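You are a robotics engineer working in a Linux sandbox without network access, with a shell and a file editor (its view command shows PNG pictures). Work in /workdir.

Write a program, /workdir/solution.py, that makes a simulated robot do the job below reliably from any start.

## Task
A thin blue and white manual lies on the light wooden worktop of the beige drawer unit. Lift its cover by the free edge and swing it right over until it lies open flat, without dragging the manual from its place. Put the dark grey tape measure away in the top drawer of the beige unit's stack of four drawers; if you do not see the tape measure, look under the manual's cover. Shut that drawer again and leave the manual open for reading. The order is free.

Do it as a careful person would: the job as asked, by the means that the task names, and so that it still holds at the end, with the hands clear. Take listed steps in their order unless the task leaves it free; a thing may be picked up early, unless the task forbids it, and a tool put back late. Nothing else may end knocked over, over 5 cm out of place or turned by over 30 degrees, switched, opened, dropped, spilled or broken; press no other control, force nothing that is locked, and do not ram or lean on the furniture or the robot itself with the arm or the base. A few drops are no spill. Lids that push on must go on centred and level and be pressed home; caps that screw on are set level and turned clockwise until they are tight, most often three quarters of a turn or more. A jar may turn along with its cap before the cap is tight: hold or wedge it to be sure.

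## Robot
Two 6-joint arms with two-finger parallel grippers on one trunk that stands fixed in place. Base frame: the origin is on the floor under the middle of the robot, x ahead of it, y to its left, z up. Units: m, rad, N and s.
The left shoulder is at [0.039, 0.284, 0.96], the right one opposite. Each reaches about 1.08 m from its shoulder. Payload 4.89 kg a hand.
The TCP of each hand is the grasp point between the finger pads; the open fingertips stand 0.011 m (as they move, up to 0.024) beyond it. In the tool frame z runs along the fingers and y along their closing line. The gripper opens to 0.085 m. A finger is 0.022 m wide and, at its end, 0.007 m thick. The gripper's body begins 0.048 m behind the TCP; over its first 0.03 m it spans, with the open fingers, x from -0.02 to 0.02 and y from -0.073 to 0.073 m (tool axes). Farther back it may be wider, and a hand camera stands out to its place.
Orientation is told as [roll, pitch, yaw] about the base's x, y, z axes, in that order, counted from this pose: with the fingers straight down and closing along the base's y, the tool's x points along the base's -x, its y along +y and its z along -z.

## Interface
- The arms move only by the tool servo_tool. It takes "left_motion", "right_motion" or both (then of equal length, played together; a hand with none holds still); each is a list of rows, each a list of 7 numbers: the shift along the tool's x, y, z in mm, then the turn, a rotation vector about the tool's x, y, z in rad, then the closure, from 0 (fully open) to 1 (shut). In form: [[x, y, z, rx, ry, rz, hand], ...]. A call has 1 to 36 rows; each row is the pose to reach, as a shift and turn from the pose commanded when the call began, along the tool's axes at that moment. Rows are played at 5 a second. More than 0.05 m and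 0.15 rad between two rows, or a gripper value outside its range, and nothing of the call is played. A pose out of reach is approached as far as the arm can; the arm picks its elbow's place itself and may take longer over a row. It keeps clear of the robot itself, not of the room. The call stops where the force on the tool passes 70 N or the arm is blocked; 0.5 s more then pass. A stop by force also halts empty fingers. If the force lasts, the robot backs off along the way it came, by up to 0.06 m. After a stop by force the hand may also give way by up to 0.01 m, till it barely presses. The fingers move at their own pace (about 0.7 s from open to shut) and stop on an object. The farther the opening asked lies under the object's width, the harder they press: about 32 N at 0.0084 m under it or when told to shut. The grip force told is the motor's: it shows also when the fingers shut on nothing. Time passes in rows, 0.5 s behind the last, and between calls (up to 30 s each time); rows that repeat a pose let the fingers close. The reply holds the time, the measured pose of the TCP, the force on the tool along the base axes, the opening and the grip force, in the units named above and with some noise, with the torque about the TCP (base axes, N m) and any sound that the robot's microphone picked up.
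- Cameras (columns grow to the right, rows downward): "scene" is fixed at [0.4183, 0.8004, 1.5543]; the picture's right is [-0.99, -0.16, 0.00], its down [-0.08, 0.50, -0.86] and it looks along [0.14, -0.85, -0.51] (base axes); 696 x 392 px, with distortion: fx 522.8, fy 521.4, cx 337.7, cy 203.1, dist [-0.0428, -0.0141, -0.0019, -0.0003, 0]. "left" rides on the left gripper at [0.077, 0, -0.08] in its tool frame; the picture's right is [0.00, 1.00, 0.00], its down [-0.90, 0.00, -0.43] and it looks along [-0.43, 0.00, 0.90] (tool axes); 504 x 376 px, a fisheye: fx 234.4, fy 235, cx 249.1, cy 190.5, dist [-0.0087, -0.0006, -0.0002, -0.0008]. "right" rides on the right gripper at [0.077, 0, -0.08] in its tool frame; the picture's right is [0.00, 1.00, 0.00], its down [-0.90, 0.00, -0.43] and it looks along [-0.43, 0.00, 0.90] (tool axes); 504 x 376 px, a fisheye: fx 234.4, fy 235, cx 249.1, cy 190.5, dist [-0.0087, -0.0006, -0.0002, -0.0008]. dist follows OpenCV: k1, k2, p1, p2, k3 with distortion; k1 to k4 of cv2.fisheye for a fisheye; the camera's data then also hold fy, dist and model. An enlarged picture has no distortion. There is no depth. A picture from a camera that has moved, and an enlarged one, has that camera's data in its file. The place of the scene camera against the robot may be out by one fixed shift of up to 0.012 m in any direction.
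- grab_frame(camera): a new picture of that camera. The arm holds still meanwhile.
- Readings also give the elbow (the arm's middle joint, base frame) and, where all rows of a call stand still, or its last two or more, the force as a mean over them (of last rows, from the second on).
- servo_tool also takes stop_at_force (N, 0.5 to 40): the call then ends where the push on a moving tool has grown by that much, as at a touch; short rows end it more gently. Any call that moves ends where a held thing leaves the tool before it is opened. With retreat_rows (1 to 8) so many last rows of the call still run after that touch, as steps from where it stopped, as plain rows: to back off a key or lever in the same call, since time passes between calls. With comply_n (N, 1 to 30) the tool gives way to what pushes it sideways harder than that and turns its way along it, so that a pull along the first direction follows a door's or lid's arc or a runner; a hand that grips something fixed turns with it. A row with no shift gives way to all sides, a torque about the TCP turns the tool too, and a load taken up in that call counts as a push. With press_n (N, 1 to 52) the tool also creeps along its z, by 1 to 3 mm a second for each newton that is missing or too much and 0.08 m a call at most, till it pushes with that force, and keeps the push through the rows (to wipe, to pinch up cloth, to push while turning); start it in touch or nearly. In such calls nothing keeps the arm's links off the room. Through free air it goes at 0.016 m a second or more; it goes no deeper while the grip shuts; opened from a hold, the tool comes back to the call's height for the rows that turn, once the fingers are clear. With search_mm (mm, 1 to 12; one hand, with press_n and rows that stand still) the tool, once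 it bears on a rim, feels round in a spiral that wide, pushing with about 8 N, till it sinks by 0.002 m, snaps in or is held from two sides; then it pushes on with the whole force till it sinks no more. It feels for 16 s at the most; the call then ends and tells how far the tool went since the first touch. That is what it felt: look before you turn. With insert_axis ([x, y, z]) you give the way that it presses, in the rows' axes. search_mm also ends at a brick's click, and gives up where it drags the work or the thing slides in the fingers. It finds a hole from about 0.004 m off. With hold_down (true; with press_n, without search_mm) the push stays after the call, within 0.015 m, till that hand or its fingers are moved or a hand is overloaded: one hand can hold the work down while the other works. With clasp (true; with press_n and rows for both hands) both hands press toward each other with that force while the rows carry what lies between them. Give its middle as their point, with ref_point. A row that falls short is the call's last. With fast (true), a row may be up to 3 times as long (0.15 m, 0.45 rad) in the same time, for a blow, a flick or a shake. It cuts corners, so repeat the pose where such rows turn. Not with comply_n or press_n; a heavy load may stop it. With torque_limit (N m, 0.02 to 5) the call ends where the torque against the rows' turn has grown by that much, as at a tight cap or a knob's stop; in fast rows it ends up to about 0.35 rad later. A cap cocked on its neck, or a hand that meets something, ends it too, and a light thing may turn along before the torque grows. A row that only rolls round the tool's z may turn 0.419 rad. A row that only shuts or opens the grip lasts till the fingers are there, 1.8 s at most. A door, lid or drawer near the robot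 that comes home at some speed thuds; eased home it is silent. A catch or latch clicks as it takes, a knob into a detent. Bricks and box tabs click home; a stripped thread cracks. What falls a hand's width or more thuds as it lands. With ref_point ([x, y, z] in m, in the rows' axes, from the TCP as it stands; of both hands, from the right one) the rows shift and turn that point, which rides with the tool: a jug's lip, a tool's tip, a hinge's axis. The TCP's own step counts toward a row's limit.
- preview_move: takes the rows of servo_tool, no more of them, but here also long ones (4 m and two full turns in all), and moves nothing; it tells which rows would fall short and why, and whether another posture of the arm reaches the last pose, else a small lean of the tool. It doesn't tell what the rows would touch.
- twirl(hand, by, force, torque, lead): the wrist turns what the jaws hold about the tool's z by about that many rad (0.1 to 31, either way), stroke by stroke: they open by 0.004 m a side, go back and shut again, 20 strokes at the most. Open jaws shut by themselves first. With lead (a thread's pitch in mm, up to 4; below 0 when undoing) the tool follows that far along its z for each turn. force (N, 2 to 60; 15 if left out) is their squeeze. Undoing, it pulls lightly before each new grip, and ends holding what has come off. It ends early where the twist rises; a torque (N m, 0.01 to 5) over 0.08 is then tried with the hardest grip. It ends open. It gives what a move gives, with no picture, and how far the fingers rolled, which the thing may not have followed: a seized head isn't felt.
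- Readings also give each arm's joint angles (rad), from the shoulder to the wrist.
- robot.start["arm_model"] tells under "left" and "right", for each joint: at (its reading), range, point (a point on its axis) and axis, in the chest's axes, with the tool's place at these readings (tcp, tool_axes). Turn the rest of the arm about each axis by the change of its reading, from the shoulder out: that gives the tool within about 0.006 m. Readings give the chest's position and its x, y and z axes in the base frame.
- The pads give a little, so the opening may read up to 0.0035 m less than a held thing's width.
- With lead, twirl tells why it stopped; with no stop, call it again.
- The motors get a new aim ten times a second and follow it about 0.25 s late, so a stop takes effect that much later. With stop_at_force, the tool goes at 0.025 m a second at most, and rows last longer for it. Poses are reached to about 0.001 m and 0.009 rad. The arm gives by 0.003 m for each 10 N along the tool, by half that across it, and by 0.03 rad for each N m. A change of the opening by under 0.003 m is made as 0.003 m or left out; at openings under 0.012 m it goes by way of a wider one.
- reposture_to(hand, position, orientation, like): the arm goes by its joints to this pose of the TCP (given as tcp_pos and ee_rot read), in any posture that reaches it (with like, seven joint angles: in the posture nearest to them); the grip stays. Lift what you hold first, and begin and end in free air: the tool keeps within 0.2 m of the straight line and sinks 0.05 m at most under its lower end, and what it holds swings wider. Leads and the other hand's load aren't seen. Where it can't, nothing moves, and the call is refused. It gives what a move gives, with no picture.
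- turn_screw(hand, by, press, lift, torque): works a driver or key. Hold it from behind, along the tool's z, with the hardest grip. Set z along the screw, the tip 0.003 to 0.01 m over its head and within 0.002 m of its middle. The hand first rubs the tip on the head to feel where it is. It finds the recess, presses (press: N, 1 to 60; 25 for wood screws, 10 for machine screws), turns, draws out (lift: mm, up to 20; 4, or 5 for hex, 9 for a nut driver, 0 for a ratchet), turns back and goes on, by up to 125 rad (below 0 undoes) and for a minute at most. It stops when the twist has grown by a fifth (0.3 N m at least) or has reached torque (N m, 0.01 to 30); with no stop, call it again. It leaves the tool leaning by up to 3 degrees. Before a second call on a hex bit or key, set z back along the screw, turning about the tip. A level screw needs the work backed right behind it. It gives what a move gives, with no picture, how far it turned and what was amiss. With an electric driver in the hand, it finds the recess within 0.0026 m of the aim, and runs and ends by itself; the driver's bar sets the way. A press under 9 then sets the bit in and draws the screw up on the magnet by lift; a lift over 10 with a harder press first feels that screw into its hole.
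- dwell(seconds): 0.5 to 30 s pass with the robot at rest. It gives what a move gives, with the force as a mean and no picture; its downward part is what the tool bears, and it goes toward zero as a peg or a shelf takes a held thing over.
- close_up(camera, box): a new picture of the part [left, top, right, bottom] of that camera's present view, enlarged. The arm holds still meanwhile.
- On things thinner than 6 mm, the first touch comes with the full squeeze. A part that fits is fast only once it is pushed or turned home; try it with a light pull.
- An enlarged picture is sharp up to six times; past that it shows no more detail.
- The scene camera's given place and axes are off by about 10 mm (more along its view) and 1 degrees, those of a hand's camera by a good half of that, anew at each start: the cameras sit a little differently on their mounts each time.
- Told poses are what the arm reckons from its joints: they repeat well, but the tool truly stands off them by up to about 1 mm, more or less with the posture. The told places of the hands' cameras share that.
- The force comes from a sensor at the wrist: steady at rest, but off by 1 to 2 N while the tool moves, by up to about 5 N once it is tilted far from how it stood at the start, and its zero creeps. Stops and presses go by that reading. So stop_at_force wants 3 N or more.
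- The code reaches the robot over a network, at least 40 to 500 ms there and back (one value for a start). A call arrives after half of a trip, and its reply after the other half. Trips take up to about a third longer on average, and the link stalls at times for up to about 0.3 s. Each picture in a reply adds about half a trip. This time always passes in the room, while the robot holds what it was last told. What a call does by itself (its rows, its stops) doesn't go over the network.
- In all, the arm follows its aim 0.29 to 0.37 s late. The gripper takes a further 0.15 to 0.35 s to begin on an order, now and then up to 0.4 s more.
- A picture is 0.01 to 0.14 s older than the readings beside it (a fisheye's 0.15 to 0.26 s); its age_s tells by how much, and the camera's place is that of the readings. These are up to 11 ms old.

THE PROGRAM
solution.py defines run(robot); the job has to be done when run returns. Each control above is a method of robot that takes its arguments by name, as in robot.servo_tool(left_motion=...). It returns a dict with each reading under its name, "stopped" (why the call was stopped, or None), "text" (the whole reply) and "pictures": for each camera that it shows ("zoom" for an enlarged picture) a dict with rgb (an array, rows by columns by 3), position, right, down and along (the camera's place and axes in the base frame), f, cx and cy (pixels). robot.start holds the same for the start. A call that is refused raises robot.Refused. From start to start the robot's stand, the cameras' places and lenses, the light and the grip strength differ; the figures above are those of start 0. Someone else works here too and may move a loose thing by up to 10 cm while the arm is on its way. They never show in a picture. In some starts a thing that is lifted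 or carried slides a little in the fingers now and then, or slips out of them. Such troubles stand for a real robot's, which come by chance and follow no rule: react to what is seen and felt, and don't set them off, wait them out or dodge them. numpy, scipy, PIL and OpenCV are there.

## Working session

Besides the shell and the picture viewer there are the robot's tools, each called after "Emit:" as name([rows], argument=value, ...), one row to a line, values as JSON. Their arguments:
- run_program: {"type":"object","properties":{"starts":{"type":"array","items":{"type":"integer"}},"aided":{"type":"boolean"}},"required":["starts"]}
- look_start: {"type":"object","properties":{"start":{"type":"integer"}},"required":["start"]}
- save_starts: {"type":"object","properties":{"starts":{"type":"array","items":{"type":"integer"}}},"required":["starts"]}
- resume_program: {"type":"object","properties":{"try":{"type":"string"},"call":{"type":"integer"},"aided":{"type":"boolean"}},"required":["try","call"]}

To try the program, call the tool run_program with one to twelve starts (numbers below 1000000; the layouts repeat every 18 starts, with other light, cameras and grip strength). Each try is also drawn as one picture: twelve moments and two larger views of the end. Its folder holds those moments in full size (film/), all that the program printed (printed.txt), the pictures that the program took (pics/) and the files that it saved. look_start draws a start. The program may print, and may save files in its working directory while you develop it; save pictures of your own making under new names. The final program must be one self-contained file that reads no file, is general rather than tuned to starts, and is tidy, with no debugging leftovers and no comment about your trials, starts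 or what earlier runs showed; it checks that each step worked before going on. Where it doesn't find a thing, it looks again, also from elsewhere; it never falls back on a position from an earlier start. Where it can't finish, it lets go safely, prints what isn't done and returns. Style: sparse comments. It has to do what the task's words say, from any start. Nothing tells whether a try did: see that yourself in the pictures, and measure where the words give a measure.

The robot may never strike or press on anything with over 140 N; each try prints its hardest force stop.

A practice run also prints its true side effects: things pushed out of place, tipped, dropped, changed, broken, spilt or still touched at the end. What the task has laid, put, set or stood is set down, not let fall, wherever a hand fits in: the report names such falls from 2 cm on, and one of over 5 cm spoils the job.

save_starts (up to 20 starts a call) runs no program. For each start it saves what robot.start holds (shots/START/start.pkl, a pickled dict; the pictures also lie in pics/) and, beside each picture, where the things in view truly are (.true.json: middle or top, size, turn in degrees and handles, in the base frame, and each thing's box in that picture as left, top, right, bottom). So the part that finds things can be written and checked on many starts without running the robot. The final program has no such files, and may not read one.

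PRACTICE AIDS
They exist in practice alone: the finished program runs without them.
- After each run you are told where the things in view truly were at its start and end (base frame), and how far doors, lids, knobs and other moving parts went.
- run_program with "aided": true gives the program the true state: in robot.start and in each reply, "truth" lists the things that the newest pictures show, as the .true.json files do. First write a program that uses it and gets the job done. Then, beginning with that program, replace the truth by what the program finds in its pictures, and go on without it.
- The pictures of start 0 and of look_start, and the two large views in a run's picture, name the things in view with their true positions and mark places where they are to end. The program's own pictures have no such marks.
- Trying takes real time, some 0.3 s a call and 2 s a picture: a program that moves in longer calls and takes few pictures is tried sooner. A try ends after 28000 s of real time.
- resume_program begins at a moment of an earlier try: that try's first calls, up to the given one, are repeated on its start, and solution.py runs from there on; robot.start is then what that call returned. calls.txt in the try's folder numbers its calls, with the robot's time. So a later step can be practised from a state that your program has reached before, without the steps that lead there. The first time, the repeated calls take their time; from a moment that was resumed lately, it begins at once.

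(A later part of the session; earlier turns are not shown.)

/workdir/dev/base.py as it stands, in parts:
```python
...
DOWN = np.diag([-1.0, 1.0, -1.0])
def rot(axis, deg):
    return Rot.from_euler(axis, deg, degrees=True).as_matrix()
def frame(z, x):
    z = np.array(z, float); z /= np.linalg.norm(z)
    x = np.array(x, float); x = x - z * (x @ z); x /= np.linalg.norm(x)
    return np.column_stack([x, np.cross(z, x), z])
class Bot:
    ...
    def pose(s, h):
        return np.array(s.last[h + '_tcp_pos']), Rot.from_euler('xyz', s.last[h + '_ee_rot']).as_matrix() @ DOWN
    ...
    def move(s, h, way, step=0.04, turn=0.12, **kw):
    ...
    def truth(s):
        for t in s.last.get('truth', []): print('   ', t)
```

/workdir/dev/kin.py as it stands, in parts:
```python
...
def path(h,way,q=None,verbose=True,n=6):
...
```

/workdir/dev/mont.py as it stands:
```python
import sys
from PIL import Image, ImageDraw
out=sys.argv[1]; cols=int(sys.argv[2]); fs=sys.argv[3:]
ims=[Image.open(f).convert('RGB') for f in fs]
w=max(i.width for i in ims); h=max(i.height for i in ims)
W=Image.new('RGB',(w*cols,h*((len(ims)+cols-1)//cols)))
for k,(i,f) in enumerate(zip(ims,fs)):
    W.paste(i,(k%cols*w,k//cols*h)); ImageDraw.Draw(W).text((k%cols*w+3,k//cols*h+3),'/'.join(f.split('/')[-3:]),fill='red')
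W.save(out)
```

View /workdir/view/m.png

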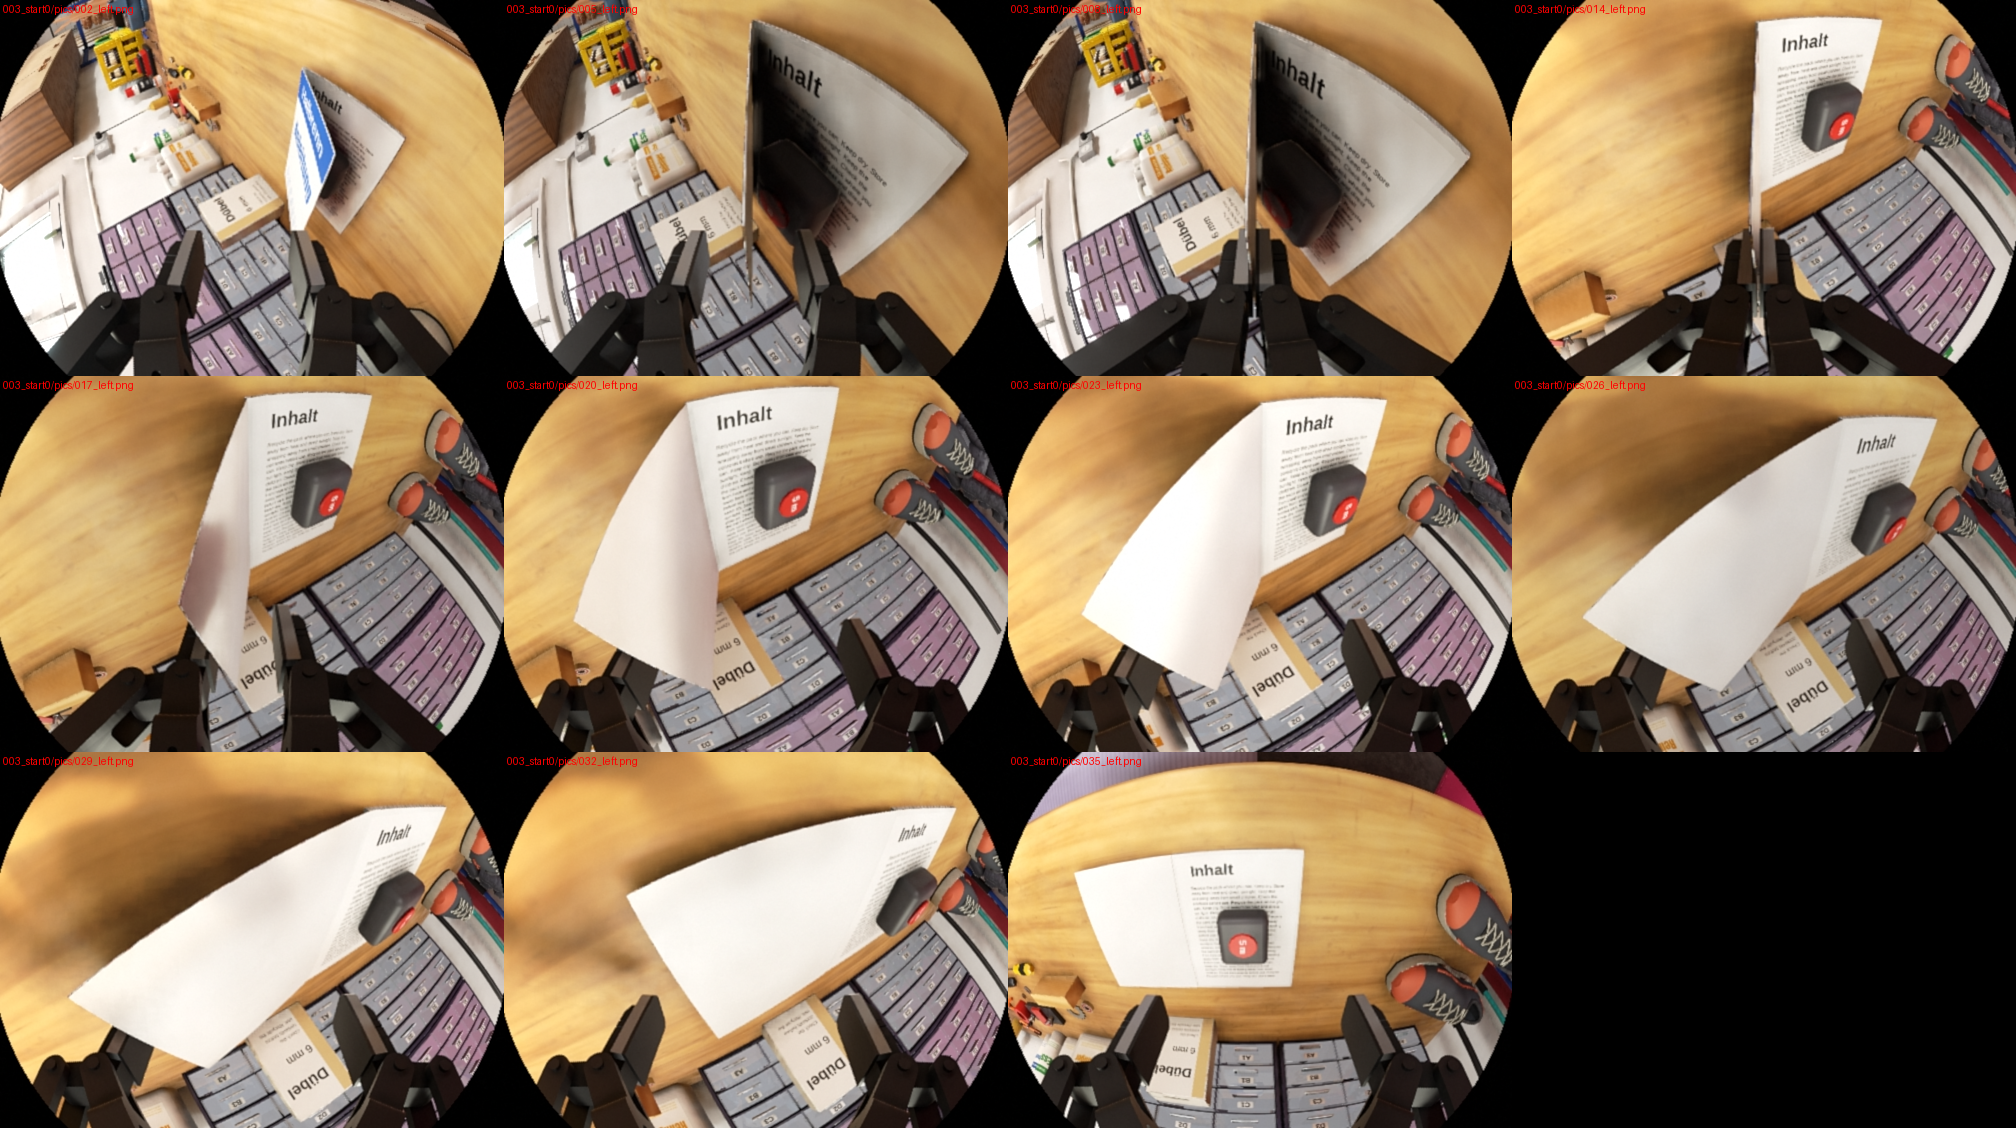

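View /workdir/runs/003_start0/film.png

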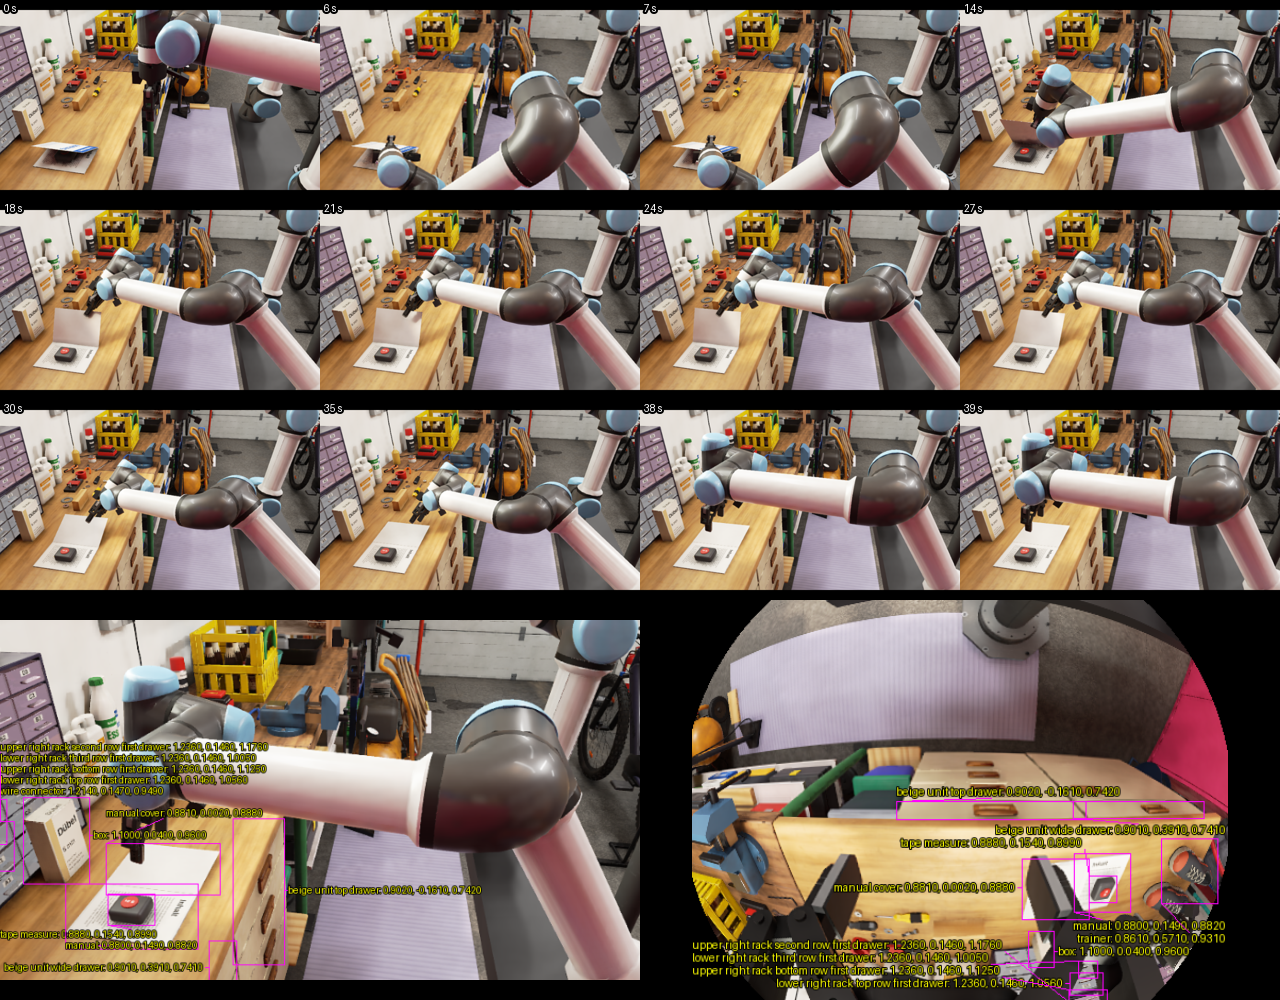

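```bash
cd /workdir/dev; cat > t2.py <<'EOF'
from base import *; from kin import *
np.set_printoptions(suppress=True,linewidth=200)
for side in (1,-1):
  for tilt in (0,15):
    R=frame([np.cos(np.radians(tilt)),0,-np.sin(np.radians(tilt))],[0,side,0])
    for name,q0 in (('flip',np.array([.3,.5,2.0,1.0,-1.8,0])),('plain',np.array([.3,1.0,2.0,4.3,1.8,0]))):
        best=min((ik('right',np.array([.55,-.16,.79]),R,q0+[0,0,0,0,0,d]) for d in (-1.5,1.5)),key=lambda t:t[1])
        print(side,tilt,name)
        path('right',[([.55,-.16,.79],R),([.75,-.11,.787],R),([.69,-.16,.787],R),([.42,-.16,.787],R)],q=best[0],n=3)
EOF
python3 t2.py
```

```text
1 0 flip
[ 0.55 -0.16  0.79] err 0.0000 q [ 0.43  0.72  2.28  1.44 -2.   -1.57] dq 0.00 elbow [ 0.31 -0.3   1.28] w1 [ 0.36 -0.28  0.89] w2 [ 0.31 -0.16  0.89] w3 [ 0.41 -0.16  0.79]
[ 0.75  -0.11   0.787] err 0.0000 q [ 0.36  0.89  1.72  1.05 -1.93 -1.57] dq 0.20 elbow [ 0.37 -0.3   1.23] w1 [ 0.55 -0.23  0.89] w2 [ 0.51 -0.11  0.89] w3 [ 0.61 -0.11  0.79]
[ 0.69  -0.16   0.787] err 0.0000 q [ 0.3   0.81  1.97  1.21 -1.87 -1.57] dq 0.08 elbow [ 0.35 -0.32  1.25] w1 [ 0.49 -0.28  0.89] w2 [ 0.45 -0.16  0.89] w3 [ 0.55 -0.16  0.79]
[ 0.42  -0.16   0.787] err 0.0000 q [ 0.66  0.73  2.49  1.65 -2.23 -1.57] dq 0.21 elbow [ 0.28 -0.24  1.28] w1 [ 0.26 -0.26  0.89] w2 [ 0.18 -0.16  0.89] w3 [ 0.28 -0.16  0.79]
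1 0 plain
[ 0.55 -0.16  0.79] err 0.0286 q [0.47 1.23 2.04 4.76 2.07 1.61] dq 0.00 elbow [ 0.41 -0.23  1.1 ] w1 [ 0.37 -0.26  0.71] w2 [ 0.31 -0.14  0.71] w3 [ 0.42 -0.14  0.8 ]
[ 0.75  -0.11   0.787] err 0.0000 q [0.36 1.33 1.51 4.41 1.93 1.57] dq 0.20 elbow [ 0.44 -0.27  1.06] w1 [ 0.55 -0.23  0.69] w2 [ 0.51 -0.11  0.69] w3 [ 0.61 -0.11  0.79]
[ 0.69  -0.16   0.787] err 0.0000 q [0.3  1.29 1.75 4.61 1.87 1.57] dq 0.08 elbow [ 0.45 -0.29  1.08] w1 [ 0.49 -0.28  0.69] w2 [ 0.45 -0.16  0.69] w3 [ 0.55 -0.16  0.79]
[ 0.42  -0.16   0.787] err 0.0621 q [0.78 1.21 2.21 4.76 2.44 1.73] dq 0.26 elbow [ 0.34 -0.14  1.11] w1 [ 0.26 -0.21  0.73] w2 [ 0.17 -0.12  0.73] w3 [ 0.29 -0.11  0.82]
1 15 flip
[ 0.55 -0.16  0.79] err 0.0000 q [ 0.42  0.58  2.21  0.93 -1.97 -1.46] dq 0.00 elbow [ 0.27 -0.32  1.32] w1 [ 0.39 -0.26  0.95] w2 [ 0.34 -0.15  0.95] w3 [ 0.41 -0.16  0.83]
[ 0.75  -0.11   0.787] err 0.0000 q [ 0.35  0.83  1.62  0.6  -1.91 -1.48] dq 0.21 elbow [ 0.35 -0.31  1.25] w1 [ 0.59 -0.22  0.95] w2 [ 0.54 -0.1   0.95] w3 [ 0.61 -0.11  0.82]
[ 0.69  -0.16   0.787] err 0.0000 q [ 0.29  0.71  1.88  0.75 -1.85 -1.49] dq 0.09 elbow [ 0.32 -0.33  1.28] w1 [ 0.52 -0.27  0.95] w2 [ 0.48 -0.15  0.95] w3 [ 0.55 -0.16  0.82]
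[ 0.42  -0.16   0.787] err 0.0000 q [ 0.64  0.52  2.43  1.05 -2.18 -1.38] dq 0.22 elbow [ 0.23 -0.29  1.33] w1 [ 0.29 -0.24  0.94] w2 [ 0.21 -0.14  0.94] w3 [ 0.28 -0.16  0.82]
1 15 plain
[ 0.55 -0.16  0.79] err 0.0000 q [0.42 1.13 2.2  4.61 1.97 1.68] dq 0.00 elbow [ 0.41 -0.26  1.14] w1 [ 0.34 -0.29  0.76] w2 [ 0.29 -0.17  0.76] w3 [ 0.41 -0.16  0.83]
[ 0.75  -0.11   0.787] err 0.0000 q [0.35 1.17 1.67 4.13 1.91 1.67] dq 0.19 elbow [ 0.42 -0.28  1.13] w1 [ 0.53 -0.24  0.75] w2 [ 0.49 -0.12  0.75] w3 [ 0.61 -0.11  0.82]
[ 0.69  -0.16   0.787] err 0.0000 q [0.29 1.13 1.9  4.33 1.85 1.65] dq 0.08 elbow [ 0.43 -0.3   1.14] w1 [ 0.47 -0.29  0.75] w2 [ 0.43 -0.17  0.75] w3 [ 0.55 -0.16  0.82]
[ 0.42  -0.16   0.787] err 0.0122 q [0.66 1.18 2.38 4.76 2.23 1.79] dq 0.20 elbow [ 0.36 -0.17  1.12] w1 [ 0.24 -0.27  0.76] w2 [ 0.16 -0.17  0.76] w3 [ 0.29 -0.15  0.83]
-1 0 flip
[ 0.55 -0.16  0.79] err 0.0000 q [ 0.43  0.72  2.28  1.44 -2.    1.57] dq 0.00 elbow [ 0.31 -0.3   1.28] w1 [ 0.36 -0.28  0.89] w2 [ 0.31 -0.16  0.89] w3 [ 0.41 -0.16  0.79]
[ 0.75  -0.11   0.787] err 0.0000 q [ 0.36  0.89  1.72  1.05 -1.93  1.57] dq 0.20 elbow [ 0.37 -0.3   1.23] w1 [ 0.55 -0.23  0.89] w2 [ 0.51 -0.11  0.89] w3 [ 0.61 -0.11  0.79]
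[ 0.69  -0.16   0.787] err 0.0000 q [ 0.3   0.81  1.97  1.21 -1.87  1.57] dq 0.08 elbow [ 0.35 -0.32  1.25] w1 [ 0.49 -0.28  0.89] w2 [ 0.45 -0.16  0.89] w3 [ 0.55 -0.16  0.79]
[ 0.42  -0.16   0.787] err 0.0000 q [ 0.66  0.73  2.49  1.65 -2.23  1.57] dq 0.21 elbow [ 0.28 -0.24  1.28] w1 [ 0.26 -0.26  0.89] w2 [ 0.18 -0.16  0.89] w3 [ 0.28 -0.16  0.79]
-1 0 plain
[ 0.55 -0.16  0.79] err 0.0286 q [ 0.47  1.23  2.04  4.76  2.07 -1.53] dq 0.00 elbow [ 0.41 -0.23  1.1 ] w1 [ 0.37 -0.26  0.71] w2 [ 0.31 -0.14  0.71] w3 [ 0.42 -0.14  0.8 ]
[ 0.75  -0.11   0.787] err 0.0000 q [ 0.36  1.33  1.51  4.41  1.93 -1.57] dq 0.20 elbow [ 0.44 -0.27  1.06] w1 [ 0.55 -0.23  0.69] w2 [ 0.51 -0.11  0.69] w3 [ 0.61 -0.11  0.79]
[ 0.69  -0.16   0.787] err 0.0000 q [ 0.3   1.29  1.75  4.61  1.87 -1.57] dq 0.08 elbow [ 0.45 -0.29  1.08] w1 [ 0.49 -0.28  0.69] w2 [ 0.45 -0.16  0.69] w3 [ 0.55 -0.16  0.79]
[ 0.42  -0.16   0.787] err 0.0621 q [ 0.78  1.21  2.21  4.76  2.44 -1.41] dq 0.26 elbow [ 0.34 -0.14  1.11] w1 [ 0.26 -0.21  0.73] w2 [ 0.17 -0.12  0.73] w3 [ 0.29 -0.11  0.82]
-1 15 flip
[ 0.55 -0.16  0.79] err 0.0000 q [ 0.42  0.58  2.21  0.93 -1.97  1.68] dq 0.00 elbow [ 0.27 -0.32  1.32] w1 [ 0.39 -0.26  0.95] w2 [ 0.34 -0.15  0.95] w3 [ 0.41 -0.16  0.83]
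[ 0.75  -0.11   0.787] err 0.0000 q [ 0.35  0.83  1.62  0.6  -1.91  1.67] dq 0.21 elbow [ 0.35 -0.31  1.25] w1 [ 0.59 -0.22  0.95] w2 [ 0.54 -0.1   0.95] w3 [ 0.61 -0.11  0.82]
[ 0.69  -0.16   0.787] err 0.0000 q [ 0.29  0.71  1.88  0.75 -1.85  1.65] dq 0.09 elbow [ 0.32 -0.33  1.28] w1 [ 0.52 -0.27  0.95] w2 [ 0.48 -0.15  0.95] w3 [ 0.55 -0.16  0.82]
[ 0.42  -0.16   0.787] err 0.0000 q [ 0.64  0.52  2.43  1.05 -2.18  1.76] dq 0.22 elbow [ 0.23 -0.29  1.33] w1 [ 0.29 -0.24  0.94] w2 [ 0.21 -0.14  0.94] w3 [ 0.28 -0.16  0.82]
-1 15 plain
[ 0.55 -0.16  0.79] err 0.0000 q [ 0.42  1.13  2.2   4.61  1.97 -1.46] dq 0.00 elbow [ 0.41 -0.26  1.14] w1 [ 0.34 -0.29  0.76] w2 [ 0.29 -0.17  0.76] w3 [ 0.41 -0.16  0.83]
[ 0.75  -0.11   0.787] err 0.0000 q [ 0.35  1.17  1.67  4.13  1.91 -1.48] dq 0.19 elbow [ 0.42 -0.28  1.13] w1 [ 0.53 -0.24  0.75] w2 [ 0.49 -0.12  0.75] w3 [ 0.61 -0.11  0.82]
[ 0.69  -0.16   0.787] err 0.0000 q [ 0.29  1.13  1.9   4.33  1.85 -1.49] dq 0.08 elbow [ 0.43 -0.3   1.14] w1 [ 0.47 -0.29  0.75] w2 [ 0.43 -0.17  0.75] w3 [ 0.55 -0.16  0.82]
[ 0.42  -0.16   0.787] err 0.0121 q [ 0.66  1.18  2.38  4.76  2.23 -1.35] dq 0.20 elbow [ 0.36 -0.17  1.12] w1 [ 0.24 -0.27  0.76] w2 [ 0.16 -0.17  0.76] w3 [ 0.29 -0.15  0.83]
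```

```bash
cd /workdir; cat dev/base.py > solution.py; cat >> solution.py <<'EOF'
def get(b, name):
    return next(t for t in b.last['truth'] if t['name'] == name)
def show(b, cam='scene'):
    r = b.robot.grab_frame(camera=cam)
    for t in r['truth']:
        if t['name'] in ('beige unit top drawer',): print('    ', t['name'], t['centre'], t.get('now'))
    return r
def zoom(b, cam, P, half):
    p = b.robot.grab_frame(camera=cam)['pictures'][cam]
    d = np.array([p['right'], p['down'], p['along']]) @ (np.array(P) - p['position'])
    th = np.arctan2(np.hypot(d[0], d[1]), d[2]); u = d[:2] / np.hypot(d[0], d[1]) * th * p['f'] + [p['cx'], p['cy']]
    b.robot.close_up(camera=cam, box=[int(u[0] - half), int(u[1] - half), int(u[0] + half), int(u[1] + half)])
def run(robot):
    b = Bot(robot)
    h = np.array(get(b, 'beige unit top drawer')['handles'][0])
    b.move('left', [([.58, .25, 1.05], DOWN), ([.6, .08, .85], rot('z', -65) @ rot('y', -55) @ DOWN)])
    zoom(b, 'left', h, 40)
    b.move('left', [([.55, .3, 1.15], DOWN)])
    R = frame([1, 0, 0], [0, -1, 0])
    e = Rot.from_matrix(R @ DOWN).as_euler('xyz'); print(e)
    b.last = robot.reposture_to(hand='right', position=[.52, -.2, 1.05], orientation=[float(v) for v in e], like=[.35, .1, 0, 2.1, .7, -1.9, 1.57])
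    print(b.last['text'])
    b.move('right', [(h + [-.15, 0, 0], R)])
    show(b, 'right'); zoom(b, 'right', h, 70)
    b.move('right', [(h + [-.05, 0, 0], R, .68)])
    show(b, 'right'); zoom(b, 'right', h, 70)
    b.move('right', [(h + [.02, 0, 0], R, .68)], stop_at_force=5)
    zoom(b, 'right', h, 70)
    p, _ = b.pose('right')
    p = p - [.002, 0, 0]
    b.move('right', [(p, R, 1)] * 3)
    print(b.last['text'])
    zoom(b, 'right', h, 70)
    for k in (.01, .03, .1, .2, .27):
        b.move('right', [(p - [k, 0, 0], R, 1)], step=.01)
        show(b)
    b.move('left', [([.62, .0, 1.05], DOWN)])
    r = show(b, 'left'); b.last = {**b.last, 'truth': r['truth']}; b.truth()
EOF
```

```text
(no output)
```

Emit:
run_program(starts=[0], aided=true)

```text
start 0: the program ran to its end; ended at 41 s after 31 calls; force stops 0; side effects: unit drawer1 is still touched; picture: runs/004_start0/film.png
truly, at the start (base frame, m): manual cover middle [0.88, 0.139, 0.924], turned to 32.7 degrees (shut 0.0, open 178.0); beige unit top drawer middle [0.902, -0.161, 0.742], slid to 0.0 (shut 0.0, open 0.4); tape measure middle [0.888, 0.155, 0.899], turned 0.0 degrees
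truly, at the end (base frame, m): manual cover middle [0.88, 0.139, 0.924], turned to 32.7 degrees (shut 0.0, open 178.0); beige unit top drawer middle [0.692, -0.161, 0.742], slid to 0.2108 (shut 0.0, open 0.4); tape measure middle [0.888, 0.155, 0.899], turned 0.0 degrees; spanner middle [0.533, -0.217, 0.716], turned -88.0 degrees; spanner middle [0.531, -0.029, 0.716], turned -87.0 degrees; spanner middle [0.572, -0.258, 0.716], turned -90.0 degrees; spanner middle [0.572, -0.045, 0.716], turned -88.0 degrees; spanner middle [0.614, -0.055, 0.716], turned -92.0 degrees; spanner middle [0.658, -0.06, 0.716], turned -90.0 degrees; spanner middle [0.706, -0.076, 0.716], turned -89.0 degrees; spanner middle [0.757, -0.086, 0.717], turned -92.0 degrees; manual middle [0.88, 0.15, 0.882], turned 90.0 degrees
truly, parts that move: manual cover turns from 0 (shut) to 178 (open) degrees: 32.7 at the start, 32.7 to 32.7 on the way, 32.7 at the end; beige unit top drawer slides from 0 (shut) to 400 (open) mm: 0 at the start, 0 to 210.8 on the way, 210.8 at the end; beige unit wide drawer slides from 0 (shut) to 400 (open) mm: 0 at the start, 0 to 0 on the way, 0 at the end; beige unit second drawer slides from 0 (shut) to 400 (open) mm: 0 at the start, 0 to 0 on the way, 0 at the end; beige unit third drawer slides from 0 (shut) to 400 (open) mm: 0 at the start, 0 to 0 on the way, 0 at the end
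 top drawer [0.803, -0.161, 0.742] 0.0999
right t 35.0 pos [0.475, -0.1602, 0.7868] aim [ 0.475  -0.1597  0.7872] F [4.1, -4.2, 1.3] w 0.0139 q [0.543, 0.728, 0.0, 2.416, 1.58, -2.117, 1.567] None
     beige unit top drawer [0.702, -0.161, 0.742] 0.2001
right t 36.9 pos [0.4645, -0.16, 0.7869] aim [ 0.405  -0.1597  0.7872] F [4.7, -5.2, 0.4] w 0.0139 q [0.562, 0.728, 0.0, 2.431, 1.597, -2.136, 1.567] None
     beige unit top drawer [0.692, -0.161, 0.742] 0.2105
left t 40.1 pos [0.6199, -0.0005, 1.0501] aim [0.62 0.   1.05] F [-0.2, 0.0, -0.3] w 0.0852 q [0.45, 0.485, 0.0, 1.196, 1.677, 1.569, 0.449] None
     beige unit top drawer [0.692, -0.161, 0.742] 0.2108
    {'name': 'manual cover', 'centre': [0.88, 0.139, 0.924], 'handles': [[0.88, 0.199, 0.963]], 'moves': 'turns', 'axis': [1.0, 0.0, 0.0], 'pivot': [0.88, 0.076, 0.884], 'now': 32.7, 'shut_open': [0.0, 178.0]}
    {'name': 'beige unit top drawer', 'centre': [0.692, -0.161, 0.742], 'handles': [[0.48, -0.16, 0.787]], 'moves': 'slides', 'axis': [-1.0, 0.0, 0.0], 'now': 0.2108, 'shut_open': [0.0, 0.4]}
    {'name': 'tape measure', 'centre': [0.888, 0.155, 0.899], 'size': [0.085, 0.06, 0.03], 'yaw': 0.0, 'tilt': 0, 'foot_top_z': [0.884, 0.914]}
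    {'name': 'spanner', 'centre': [0.533, -0.217, 0.716], 'size': [0.178, 0.022, 0.006], 'yaw': -88.0, 'tilt': 0, 'foot_top_z': [0.713, 0.719]}
    {'name': 'spanner', 'centre': [0.531, -0.029, 0.716], 'size': [0.157, 0.018, 0.005], 'yaw': -87.0, 'tilt': 0, 'foot_top_z': [0.713, 0.718]}
    {'name': 'spanner', 'centre': [0.572, -0.258, 0.716], 'size': [0.198, 0.025, 0.006], 'yaw': -90.0, 'tilt': 0, 'foot_top_z': [0.713, 0.719]}
    {'name': 'spanner', 'centre': [0.572, -0.045, 0.716], 'size': [0.188, 0.023, 0.006], 'yaw': -88.0, 'tilt': 0, 'foot_top_z': [0.713, 0.719]}
    {'name': 'spanner', 'centre': [0.614, -0.055, 0.716], 'size': [0.209, 0.027, 0.006], 'yaw': -92.0, 'tilt': 0, 'foot_top_z': [0.713, 0.719]}
    {'name': 'spanner', 'centre': [0.658, -0.06, 0.716], 'size': [0.219, 0.029, 0.006], 'yaw': -90.0, 'tilt': 0, 'foot_top_z': [0.713, 0.719]}
    {'name': 'spanner', 'centre': [0.706, -0.076, 0.716], 'size': [0.25, 0.034, 0.007], 'yaw': -89.0, 'tilt': 0, 'foot_top_z': [0.713, 0.72]}
    {'name': 'spanner', 'centre': [0.757, -0.086, 0.717], 'size': [0.271, 0.037, 0.007], 'yaw': -92.0, 'tilt': 0, 'foot_top_z': [0.713, 0.72]}
    {'name': 'manual', 'centre': [0.88, 0.15, 0.882], 'size': [0.148, 0.21, 0.004], 'yaw': 90.0, 'tilt': 0, 'foot_top_z': [0.88, 0.884]}
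```

```bash
cd /workdir/runs/004_start0; cut -c1-220 printed.txt | grep -v "^    {" | grep -v "^left_\|chest"; ls pics | grep png | tr '\n' ' '; cd /workdir; python3 dev/mont.py view/m.png 4 $(ls runs/004_start0/pics/*zoom.png) $(ls runs/004_start0/pics/*right.png | tail -n +2 | sed -n '1p;3p') $(ls runs/004_start0/pics/*left.png | tail -n 1)
```

```text
left t 4.2 pos [0.6004, 0.0801, 0.8498] aim [0.6  0.08 0.85] F [-1.1, -1.5, -1.1] w 0.0852 q [0.056, 0.635, 0.0, 2.169, 3.402, 0.764, -0.819] None
left t 8.6 pos [0.5499, 0.3, 1.1506] aim [0.55 0.3  1.15] F [-0.7, 0.0, -0.6] w 0.0852 q [-0.028, -0.012, 0.0, 1.564, 1.55, 1.571, -0.03] None
[-1.57079633  0.          1.57079633]
t: 13.6
right_tcp_pos: [0.52, -0.1996, 1.0498]
right_ee_rot: [-1.568, 0.0, 1.569]
right_force: [0.2, 0.0, 0.9]
right_moment: [0.01, 0.31, 0.21]
right_gripper_width: 0.0852
right_gripper_force: 0.1
right_joint angles: [0.346, -0.082, 0.0, 2.29, 0.634, -1.918, 1.571]
right_elbow: [0.025, -0.4251, 1.3839]
right t 15.9 pos [0.5424, -0.1606, 0.7872] aim [ 0.541 -0.16   0.787] F [0.1, -0.5, 1.1] w 0.0852 q [0.433, 0.735, 0.0, 2.302, 1.477, -2.002, 1.569] None
     beige unit top drawer [0.902, -0.161, 0.742] 0.0
right t 19.1 pos [0.6404, -0.1599, 0.7867] aim [ 0.641 -0.16   0.787] F [-0.2, 0.0, 0.5] w 0.0272 q [0.335, 0.771, 0.0, 2.087, 1.281, -1.906, 1.571] None
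     beige unit top drawer [0.902, -0.161, 0.742] 0.0
right t 22.8 pos [0.677, -0.1597, 0.7872] aim [ 0.711 -0.16   0.787] F [-0.6, -0.1, 0.4] w 0.0272 q [0.309, 0.798, 0.0, 1.998, 1.222, -1.88, 1.571] stopped in row 2 (right hand): the force on the tool changed by as much 
t: 22.8
right_tcp_pos: [0.677, -0.1597, 0.7872]
right_ee_rot: [-1.567, 0.002, 1.571]
right_force: [-0.6, -0.1, 0.4]
right_moment: [0.01, 0.25, 0.24]
right_gripper_width: 0.0272
right_gripper_force: 0.0
right_joint angles: [0.309, 0.798, 0.0, 1.998, 1.222, -1.88, 1.571]
right_elbow: [0.3479, -0.3211, 1.2569]
right joints allow a turn about the tool's z of: [1.396, -4.538]
stopped in row 2 (right hand): the force on the tool changed by as much as was asked; the commanded pose now lies on the row's line, as far along as the tool got
right t 25.0 pos [0.6752, -0.1601, 0.7868] aim [ 0.675  -0.1597  0.7872] F [-0.9, 0.0, 0.8] w 0.0139 q [0.309, 0.799, 0.0, 2.005, 1.237, -1.88, 1.569] None
t: 25.0
right_tcp_pos: [0.6752, -0.1601, 0.7868]
right_ee_rot: [-1.575, 0.0, 1.571]
right_force: [-0.9, 0.0, 0.8]
right_mean force: [-0.54, 0.14, 0.64]
right_moment: [-0.03, 0.28, 0.34]
right_gripper_width: 0.0139
right_gripper_force: 31.6
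right_joint angles: [0.309, 0.799, 0.0, 2.005, 1.237, -1.88, 1.569]
right_elbow: [0.3482, -0.3211, 1.2561]
right joints allow a turn about the tool's z of: [1.396, -4.538]
right t 27.0 pos [0.6698, -0.1599, 0.7868] aim [ 0.665  -0.1597  0.7872] F [12.4, -1.2, 0.8] w 0.0139 q [0.314, 0.796, 0.0, 2.019, 1.248, -1.885, 1.569] None
     beige unit top drawer [0.897, -0.161, 0.742] 0.0054
right t 28.9 pos [0.6411, -0.16, 0.7872] aim [ 0.645  -0.1597  0.7872] F [4.8, -1.6, 1.5] w 0.0139 q [0.335, 0.771, 0.0, 2.086, 1.283, -1.908, 1.573] None
     beige unit top drawer [0.868, -0.161, 0.742] 0.0341
right t 31.5 pos [0.5751, -0.1601, 0.7871] aim [ 0.575  -0.1597  0.7872] F [4.5, -3.2, -0.7] w 0.0139 q [0.4, 0.737, 0.0, 2.231, 1.389, -1.972, 1.574] None
     beige unit top drawer [0.803, -0.161, 0.742] 0.0999
right t 35.0 pos [0.475, -0.1602, 0.7868] aim [ 0.475  -0.1597  0.7872] F [4.1, -4.2, 1.3] w 0.0139 q [0.543, 0.728, 0.0, 2.416, 1.58, -2.117, 1.567] None
     beige unit top drawer [0.702, -0.161, 0.742] 0.2001
right t 36.9 pos [0.4645, -0.16, 0.7869] aim [ 0.405  -0.1597  0.7872] F [4.7, -5.2, 0.4] w 0.0139 q [0.562, 0.728, 0.0, 2.431, 1.597, -2.136, 1.567] None
     beige unit top drawer [0.692, -0.161, 0.742] 0.2105
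left t 40.1 pos [0.6199, -0.0005, 1.0501] aim [0.62 0.   1.05] F [-0.2, 0.0, -0.3] w 0.0852 q [0.45, 0.485, 0.0, 1.196, 1.677, 1.569, 0.449] None
     beige unit top drawer [0.692, -0.161, 0.742] 0.2108
000_left.png 000_right.png 000_scene.png 002_left.png 003_zoom.png 009_right.png 010_right.png 011_zoom.png 013_right.png 014_right.png 015_zoom.png 018_right.png 019_zoom.png 021_right.png 022_zoom.png 024_scene.png 026_scene.png 028_scene.png 030_scene.png 032_scene.png 034_left.png 
```

View /workdir/view/m.png

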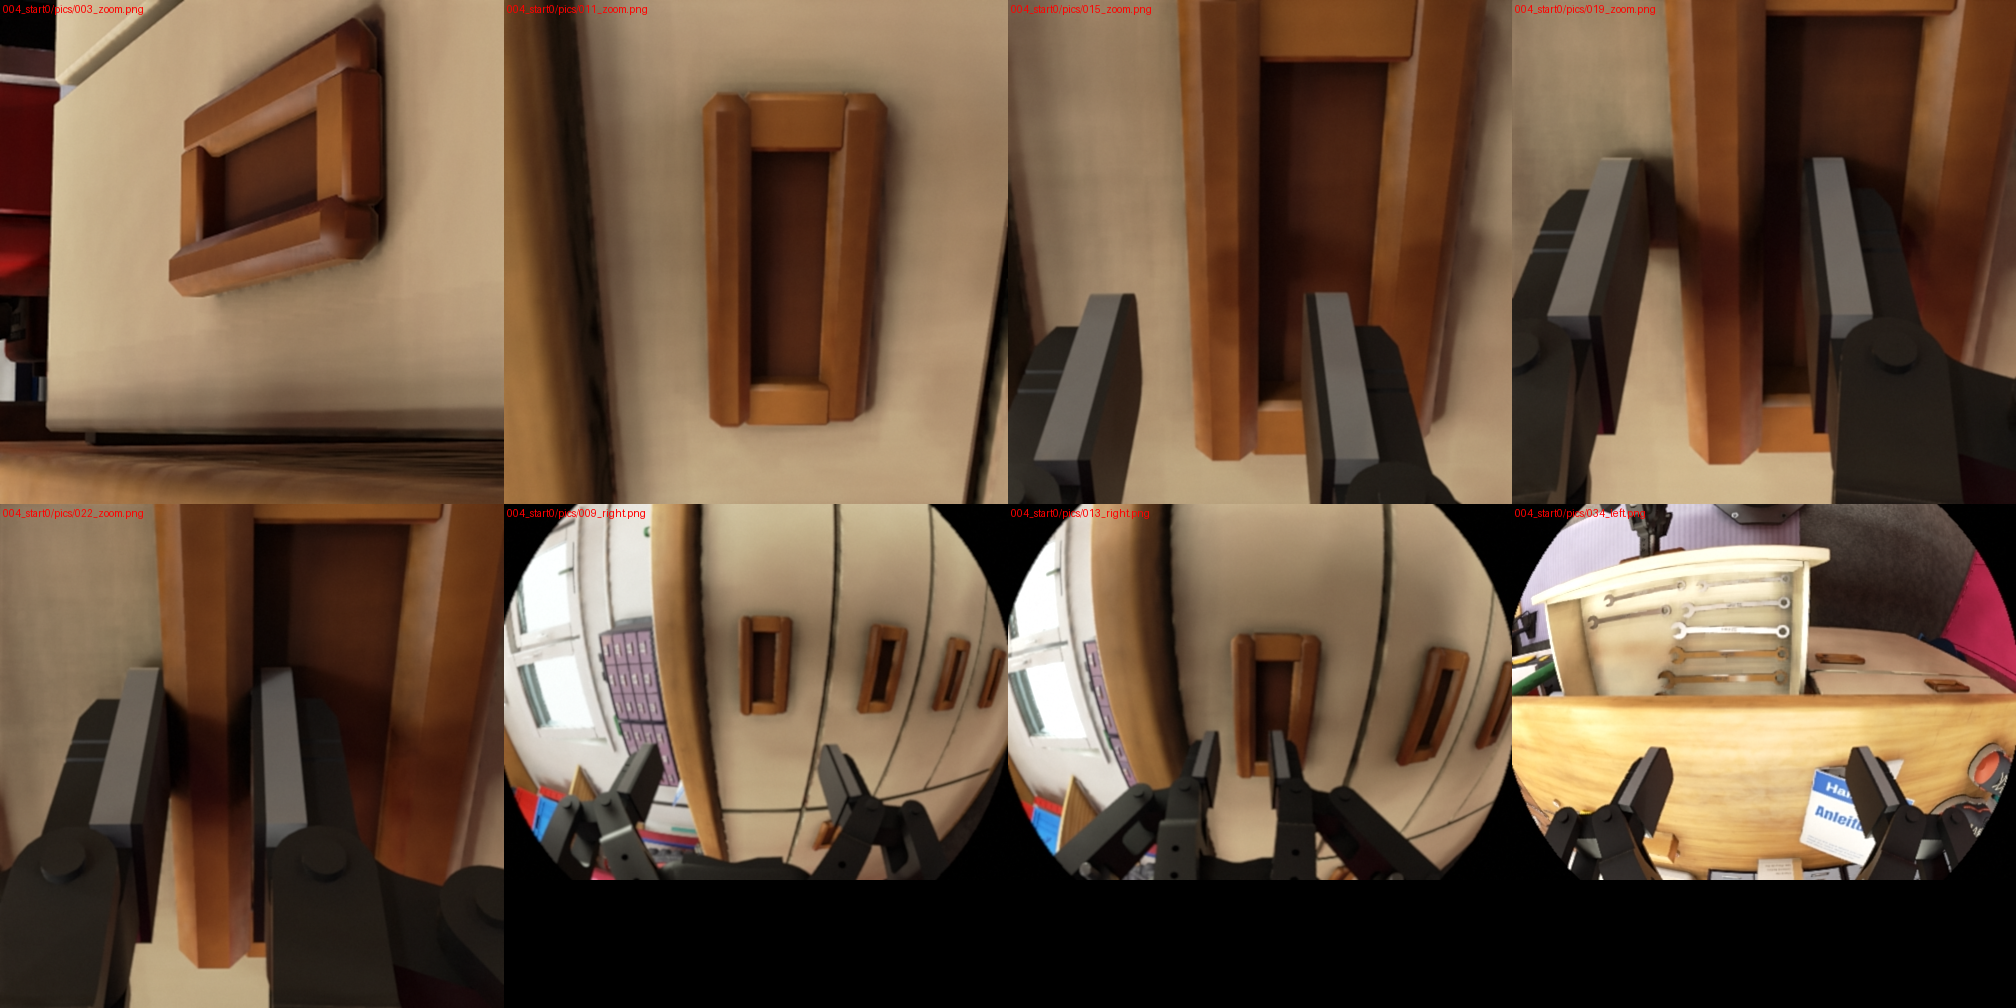

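View /workdir/runs/004_start0/film.png

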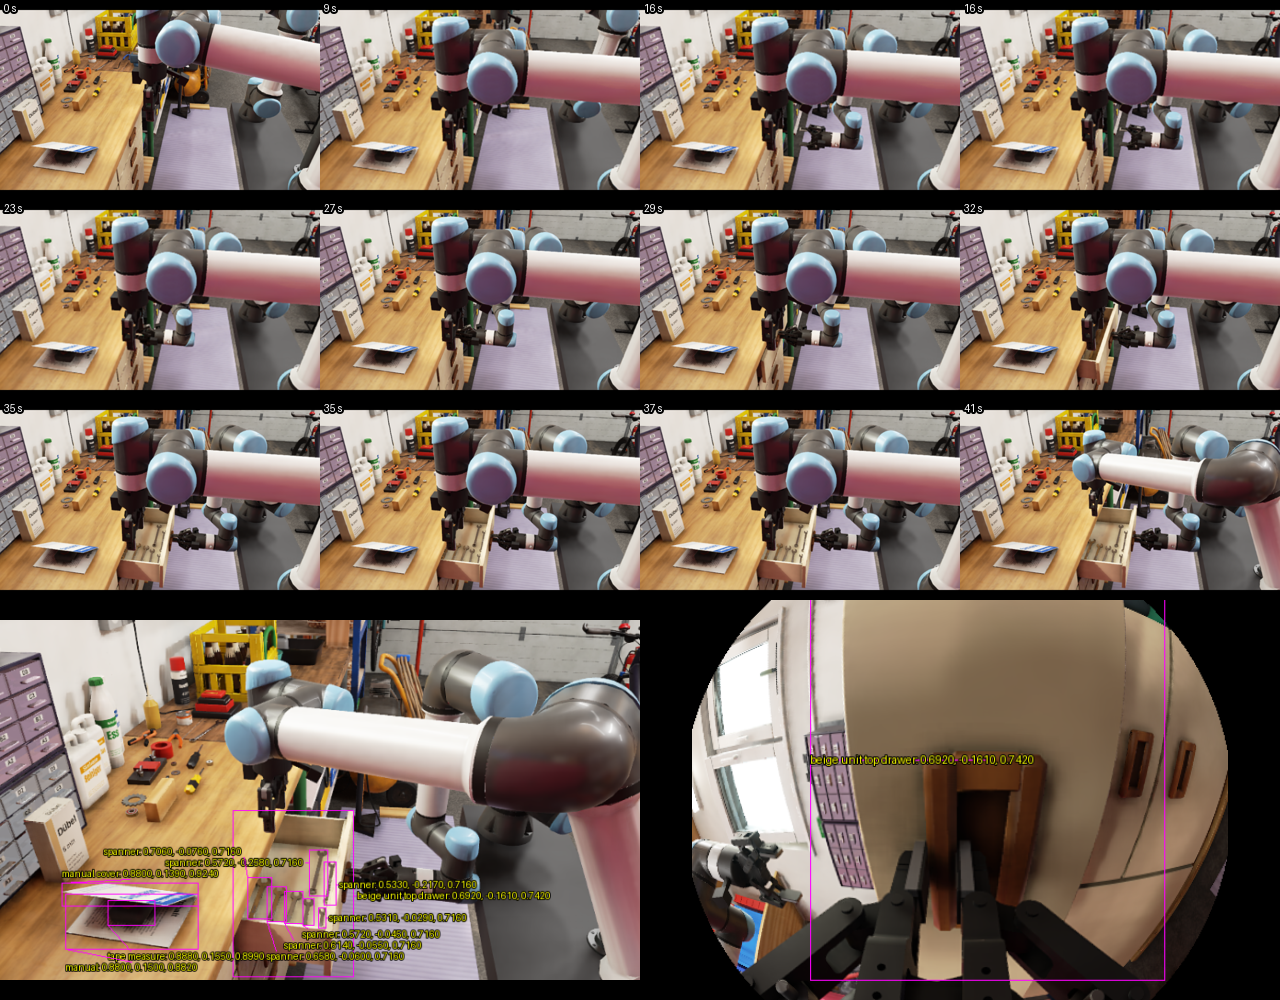

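```bash
cd /workdir; cat dev/base.py > solution.py; cat >> solution.py <<'EOF'
def run(robot):
    b = Bot(robot)
    p0, R0 = b.pose('right')
    first = True
    for tilt in (0, 10, 20):
        for yaw in (-30, -15, 0, 15, 30):
            R = rot('z', yaw) @ rot('y', tilt) @ frame([1, 0, 0], [0, -1, 0])
            pts = [([.6, -.16, .787], R)] + [([x, -.16, .787], R) for x in np.arange(.5, .3, -.01)]
            rows = [[float(v) for v in (*(R0.T @ (np.array(p) - p0) * 1000), *Rot.from_matrix(R0.T @ Q).as_rotvec(), 0)] for p, Q in pts]
            r = robot.preview_move(right_motion=rows)
            print(tilt, yaw, r['text'][:600])
            if first: print(r.keys()); first = False
EOF
```

```text
(no output)
```

Emit:
resume_program(try="runs/004_start0", call=7)

```text
start 0: the program ran to its end; ended at 20 s after 15 calls; force stops 0; side effects: none; picture: runs/005_start0/film.png
truly, at the start (base frame, m): manual cover middle [0.88, 0.139, 0.924], turned to 32.7 degrees (shut 0.0, open 178.0); beige unit top drawer middle [0.902, -0.161, 0.742], slid to 0.0 (shut 0.0, open 0.4); tape measure middle [0.888, 0.155, 0.899], turned 0.0 degrees
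truly, at the end (base frame, m): manual cover middle [0.88, 0.139, 0.924], turned to 32.7 degrees (shut 0.0, open 178.0); beige unit top drawer middle [0.902, -0.161, 0.742], slid to 0.0 (shut 0.0, open 0.4); tape measure middle [0.888, 0.155, 0.899], turned 0.0 degrees; beige unit second drawer middle [0.904, -0.161, 0.606], slid to 0.0 (shut 0.0, open 0.4)
truly, parts that move: manual cover turns from 0 (shut) to 178 (open) degrees: 32.7 at the start, 32.7 to 32.7 on the way, 32.7 at the end; beige unit top drawer slides from 0 (shut) to 400 (open) mm: 0 at the start, 0 to 0 on the way, 0 at the end; beige unit wide drawer slides from 0 (shut) to 400 (open) mm: 0 at the start, 0 to 0 on the way, 0 at the end; beige unit second drawer slides from 0 (shut) to 400 (open) mm: 0 at the start, 0 to 0 on the way, 0 at the end
d meet the robot's body; short by 0.009 m and 0.0 rad; no clear posture reaches the last pose from here; it does with the tool turned by [-0.192, 0.314, -0.367] rad about the base axes)
10 -30 right hand would fall short: row 1, 2, 3, 4, 5, 6, 7, 8, 9, 10, 11, 12, 13, 14, 15, 16, 17, 18, 19, 20, 21 (row 1: the arm would meet the robot's body; short by 0.01 m and 0.087 rad; no clear posture reaches the last pose from here; it does with the tool turned by [0.14, 0.227, 0.0] rad about the base axes)
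10 -15 right hand would fall short: row 9, 10, 11, 12, 13, 14, 15, 16, 17, 18, 19, 20, 21 (row 9: the arm would meet the robot's body; short by 0.009 m and 0.0 rad; no clear posture reaches the last pose from here; it does with the tool turned by [0.017, 0.192, -0.175] rad about the base axes)
10 0 right hand would fall short: row 9, 10, 11, 12, 13, 14, 15, 16, 17, 18, 19, 20, 21 (row 9: the arm would meet the robot's body; short by 0.01 m and 0.0 rad; no clear posture reaches the last pose from here; it does with the tool turned by [0.0, 0.262, 0.0] rad about the base axes)
10 15 right hand would fall short: row 10, 11, 12, 13, 14, 15, 16, 17, 18, 19, 20, 21 (row 10: the arm would meet the robot's body; short by 0.011 m and 0.0 rad; no clear posture reaches the last pose from here; it does with the tool turned by [-0.087, 0.175, -0.175] rad about the base axes)
10 30 right hand would fall short: row 12, 13, 14, 15, 16, 17, 18, 19, 20, 21 (row 12: the arm would meet the robot's body; short by 0.004 m and 0.0 rad; no clear posture reaches the last pose from here; it does with the tool turned by [-0.122, 0.14, -0.175] rad about the base axes)
20 -30 right hand would fall short: row 2, 3, 4, 5, 6, 7, 8, 9, 10, 11, 12, 13, 14, 15, 16, 17, 18, 19, 20, 21 (row 2: the arm would meet the robot's body; short by 0.092 m and 0.0 rad; another posture of the arm reaches the last pose)
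20 -15 right hand would fall short: row 13, 14, 15, 16, 17, 18, 19, 20, 21 (row 13: the arm would meet the robot's body; short by 0.005 m and 0.0 rad; no clear posture reaches the last pose from here; it does with the tool turned by [-0.087, 0.017, -0.244] rad about the base axes)
20 0 every row is in reach
20 15 every row is in reach
20 30 right hand would fall short: row 17, 18, 19, 20, 21 (row 17: the arm would meet the robot's body; short by 0.011 m and 0.0 rad; no clear posture reaches the last pose from here; it does with the tool turned by [-0.087, -0.052, -0.244] rad about the base axes)
```

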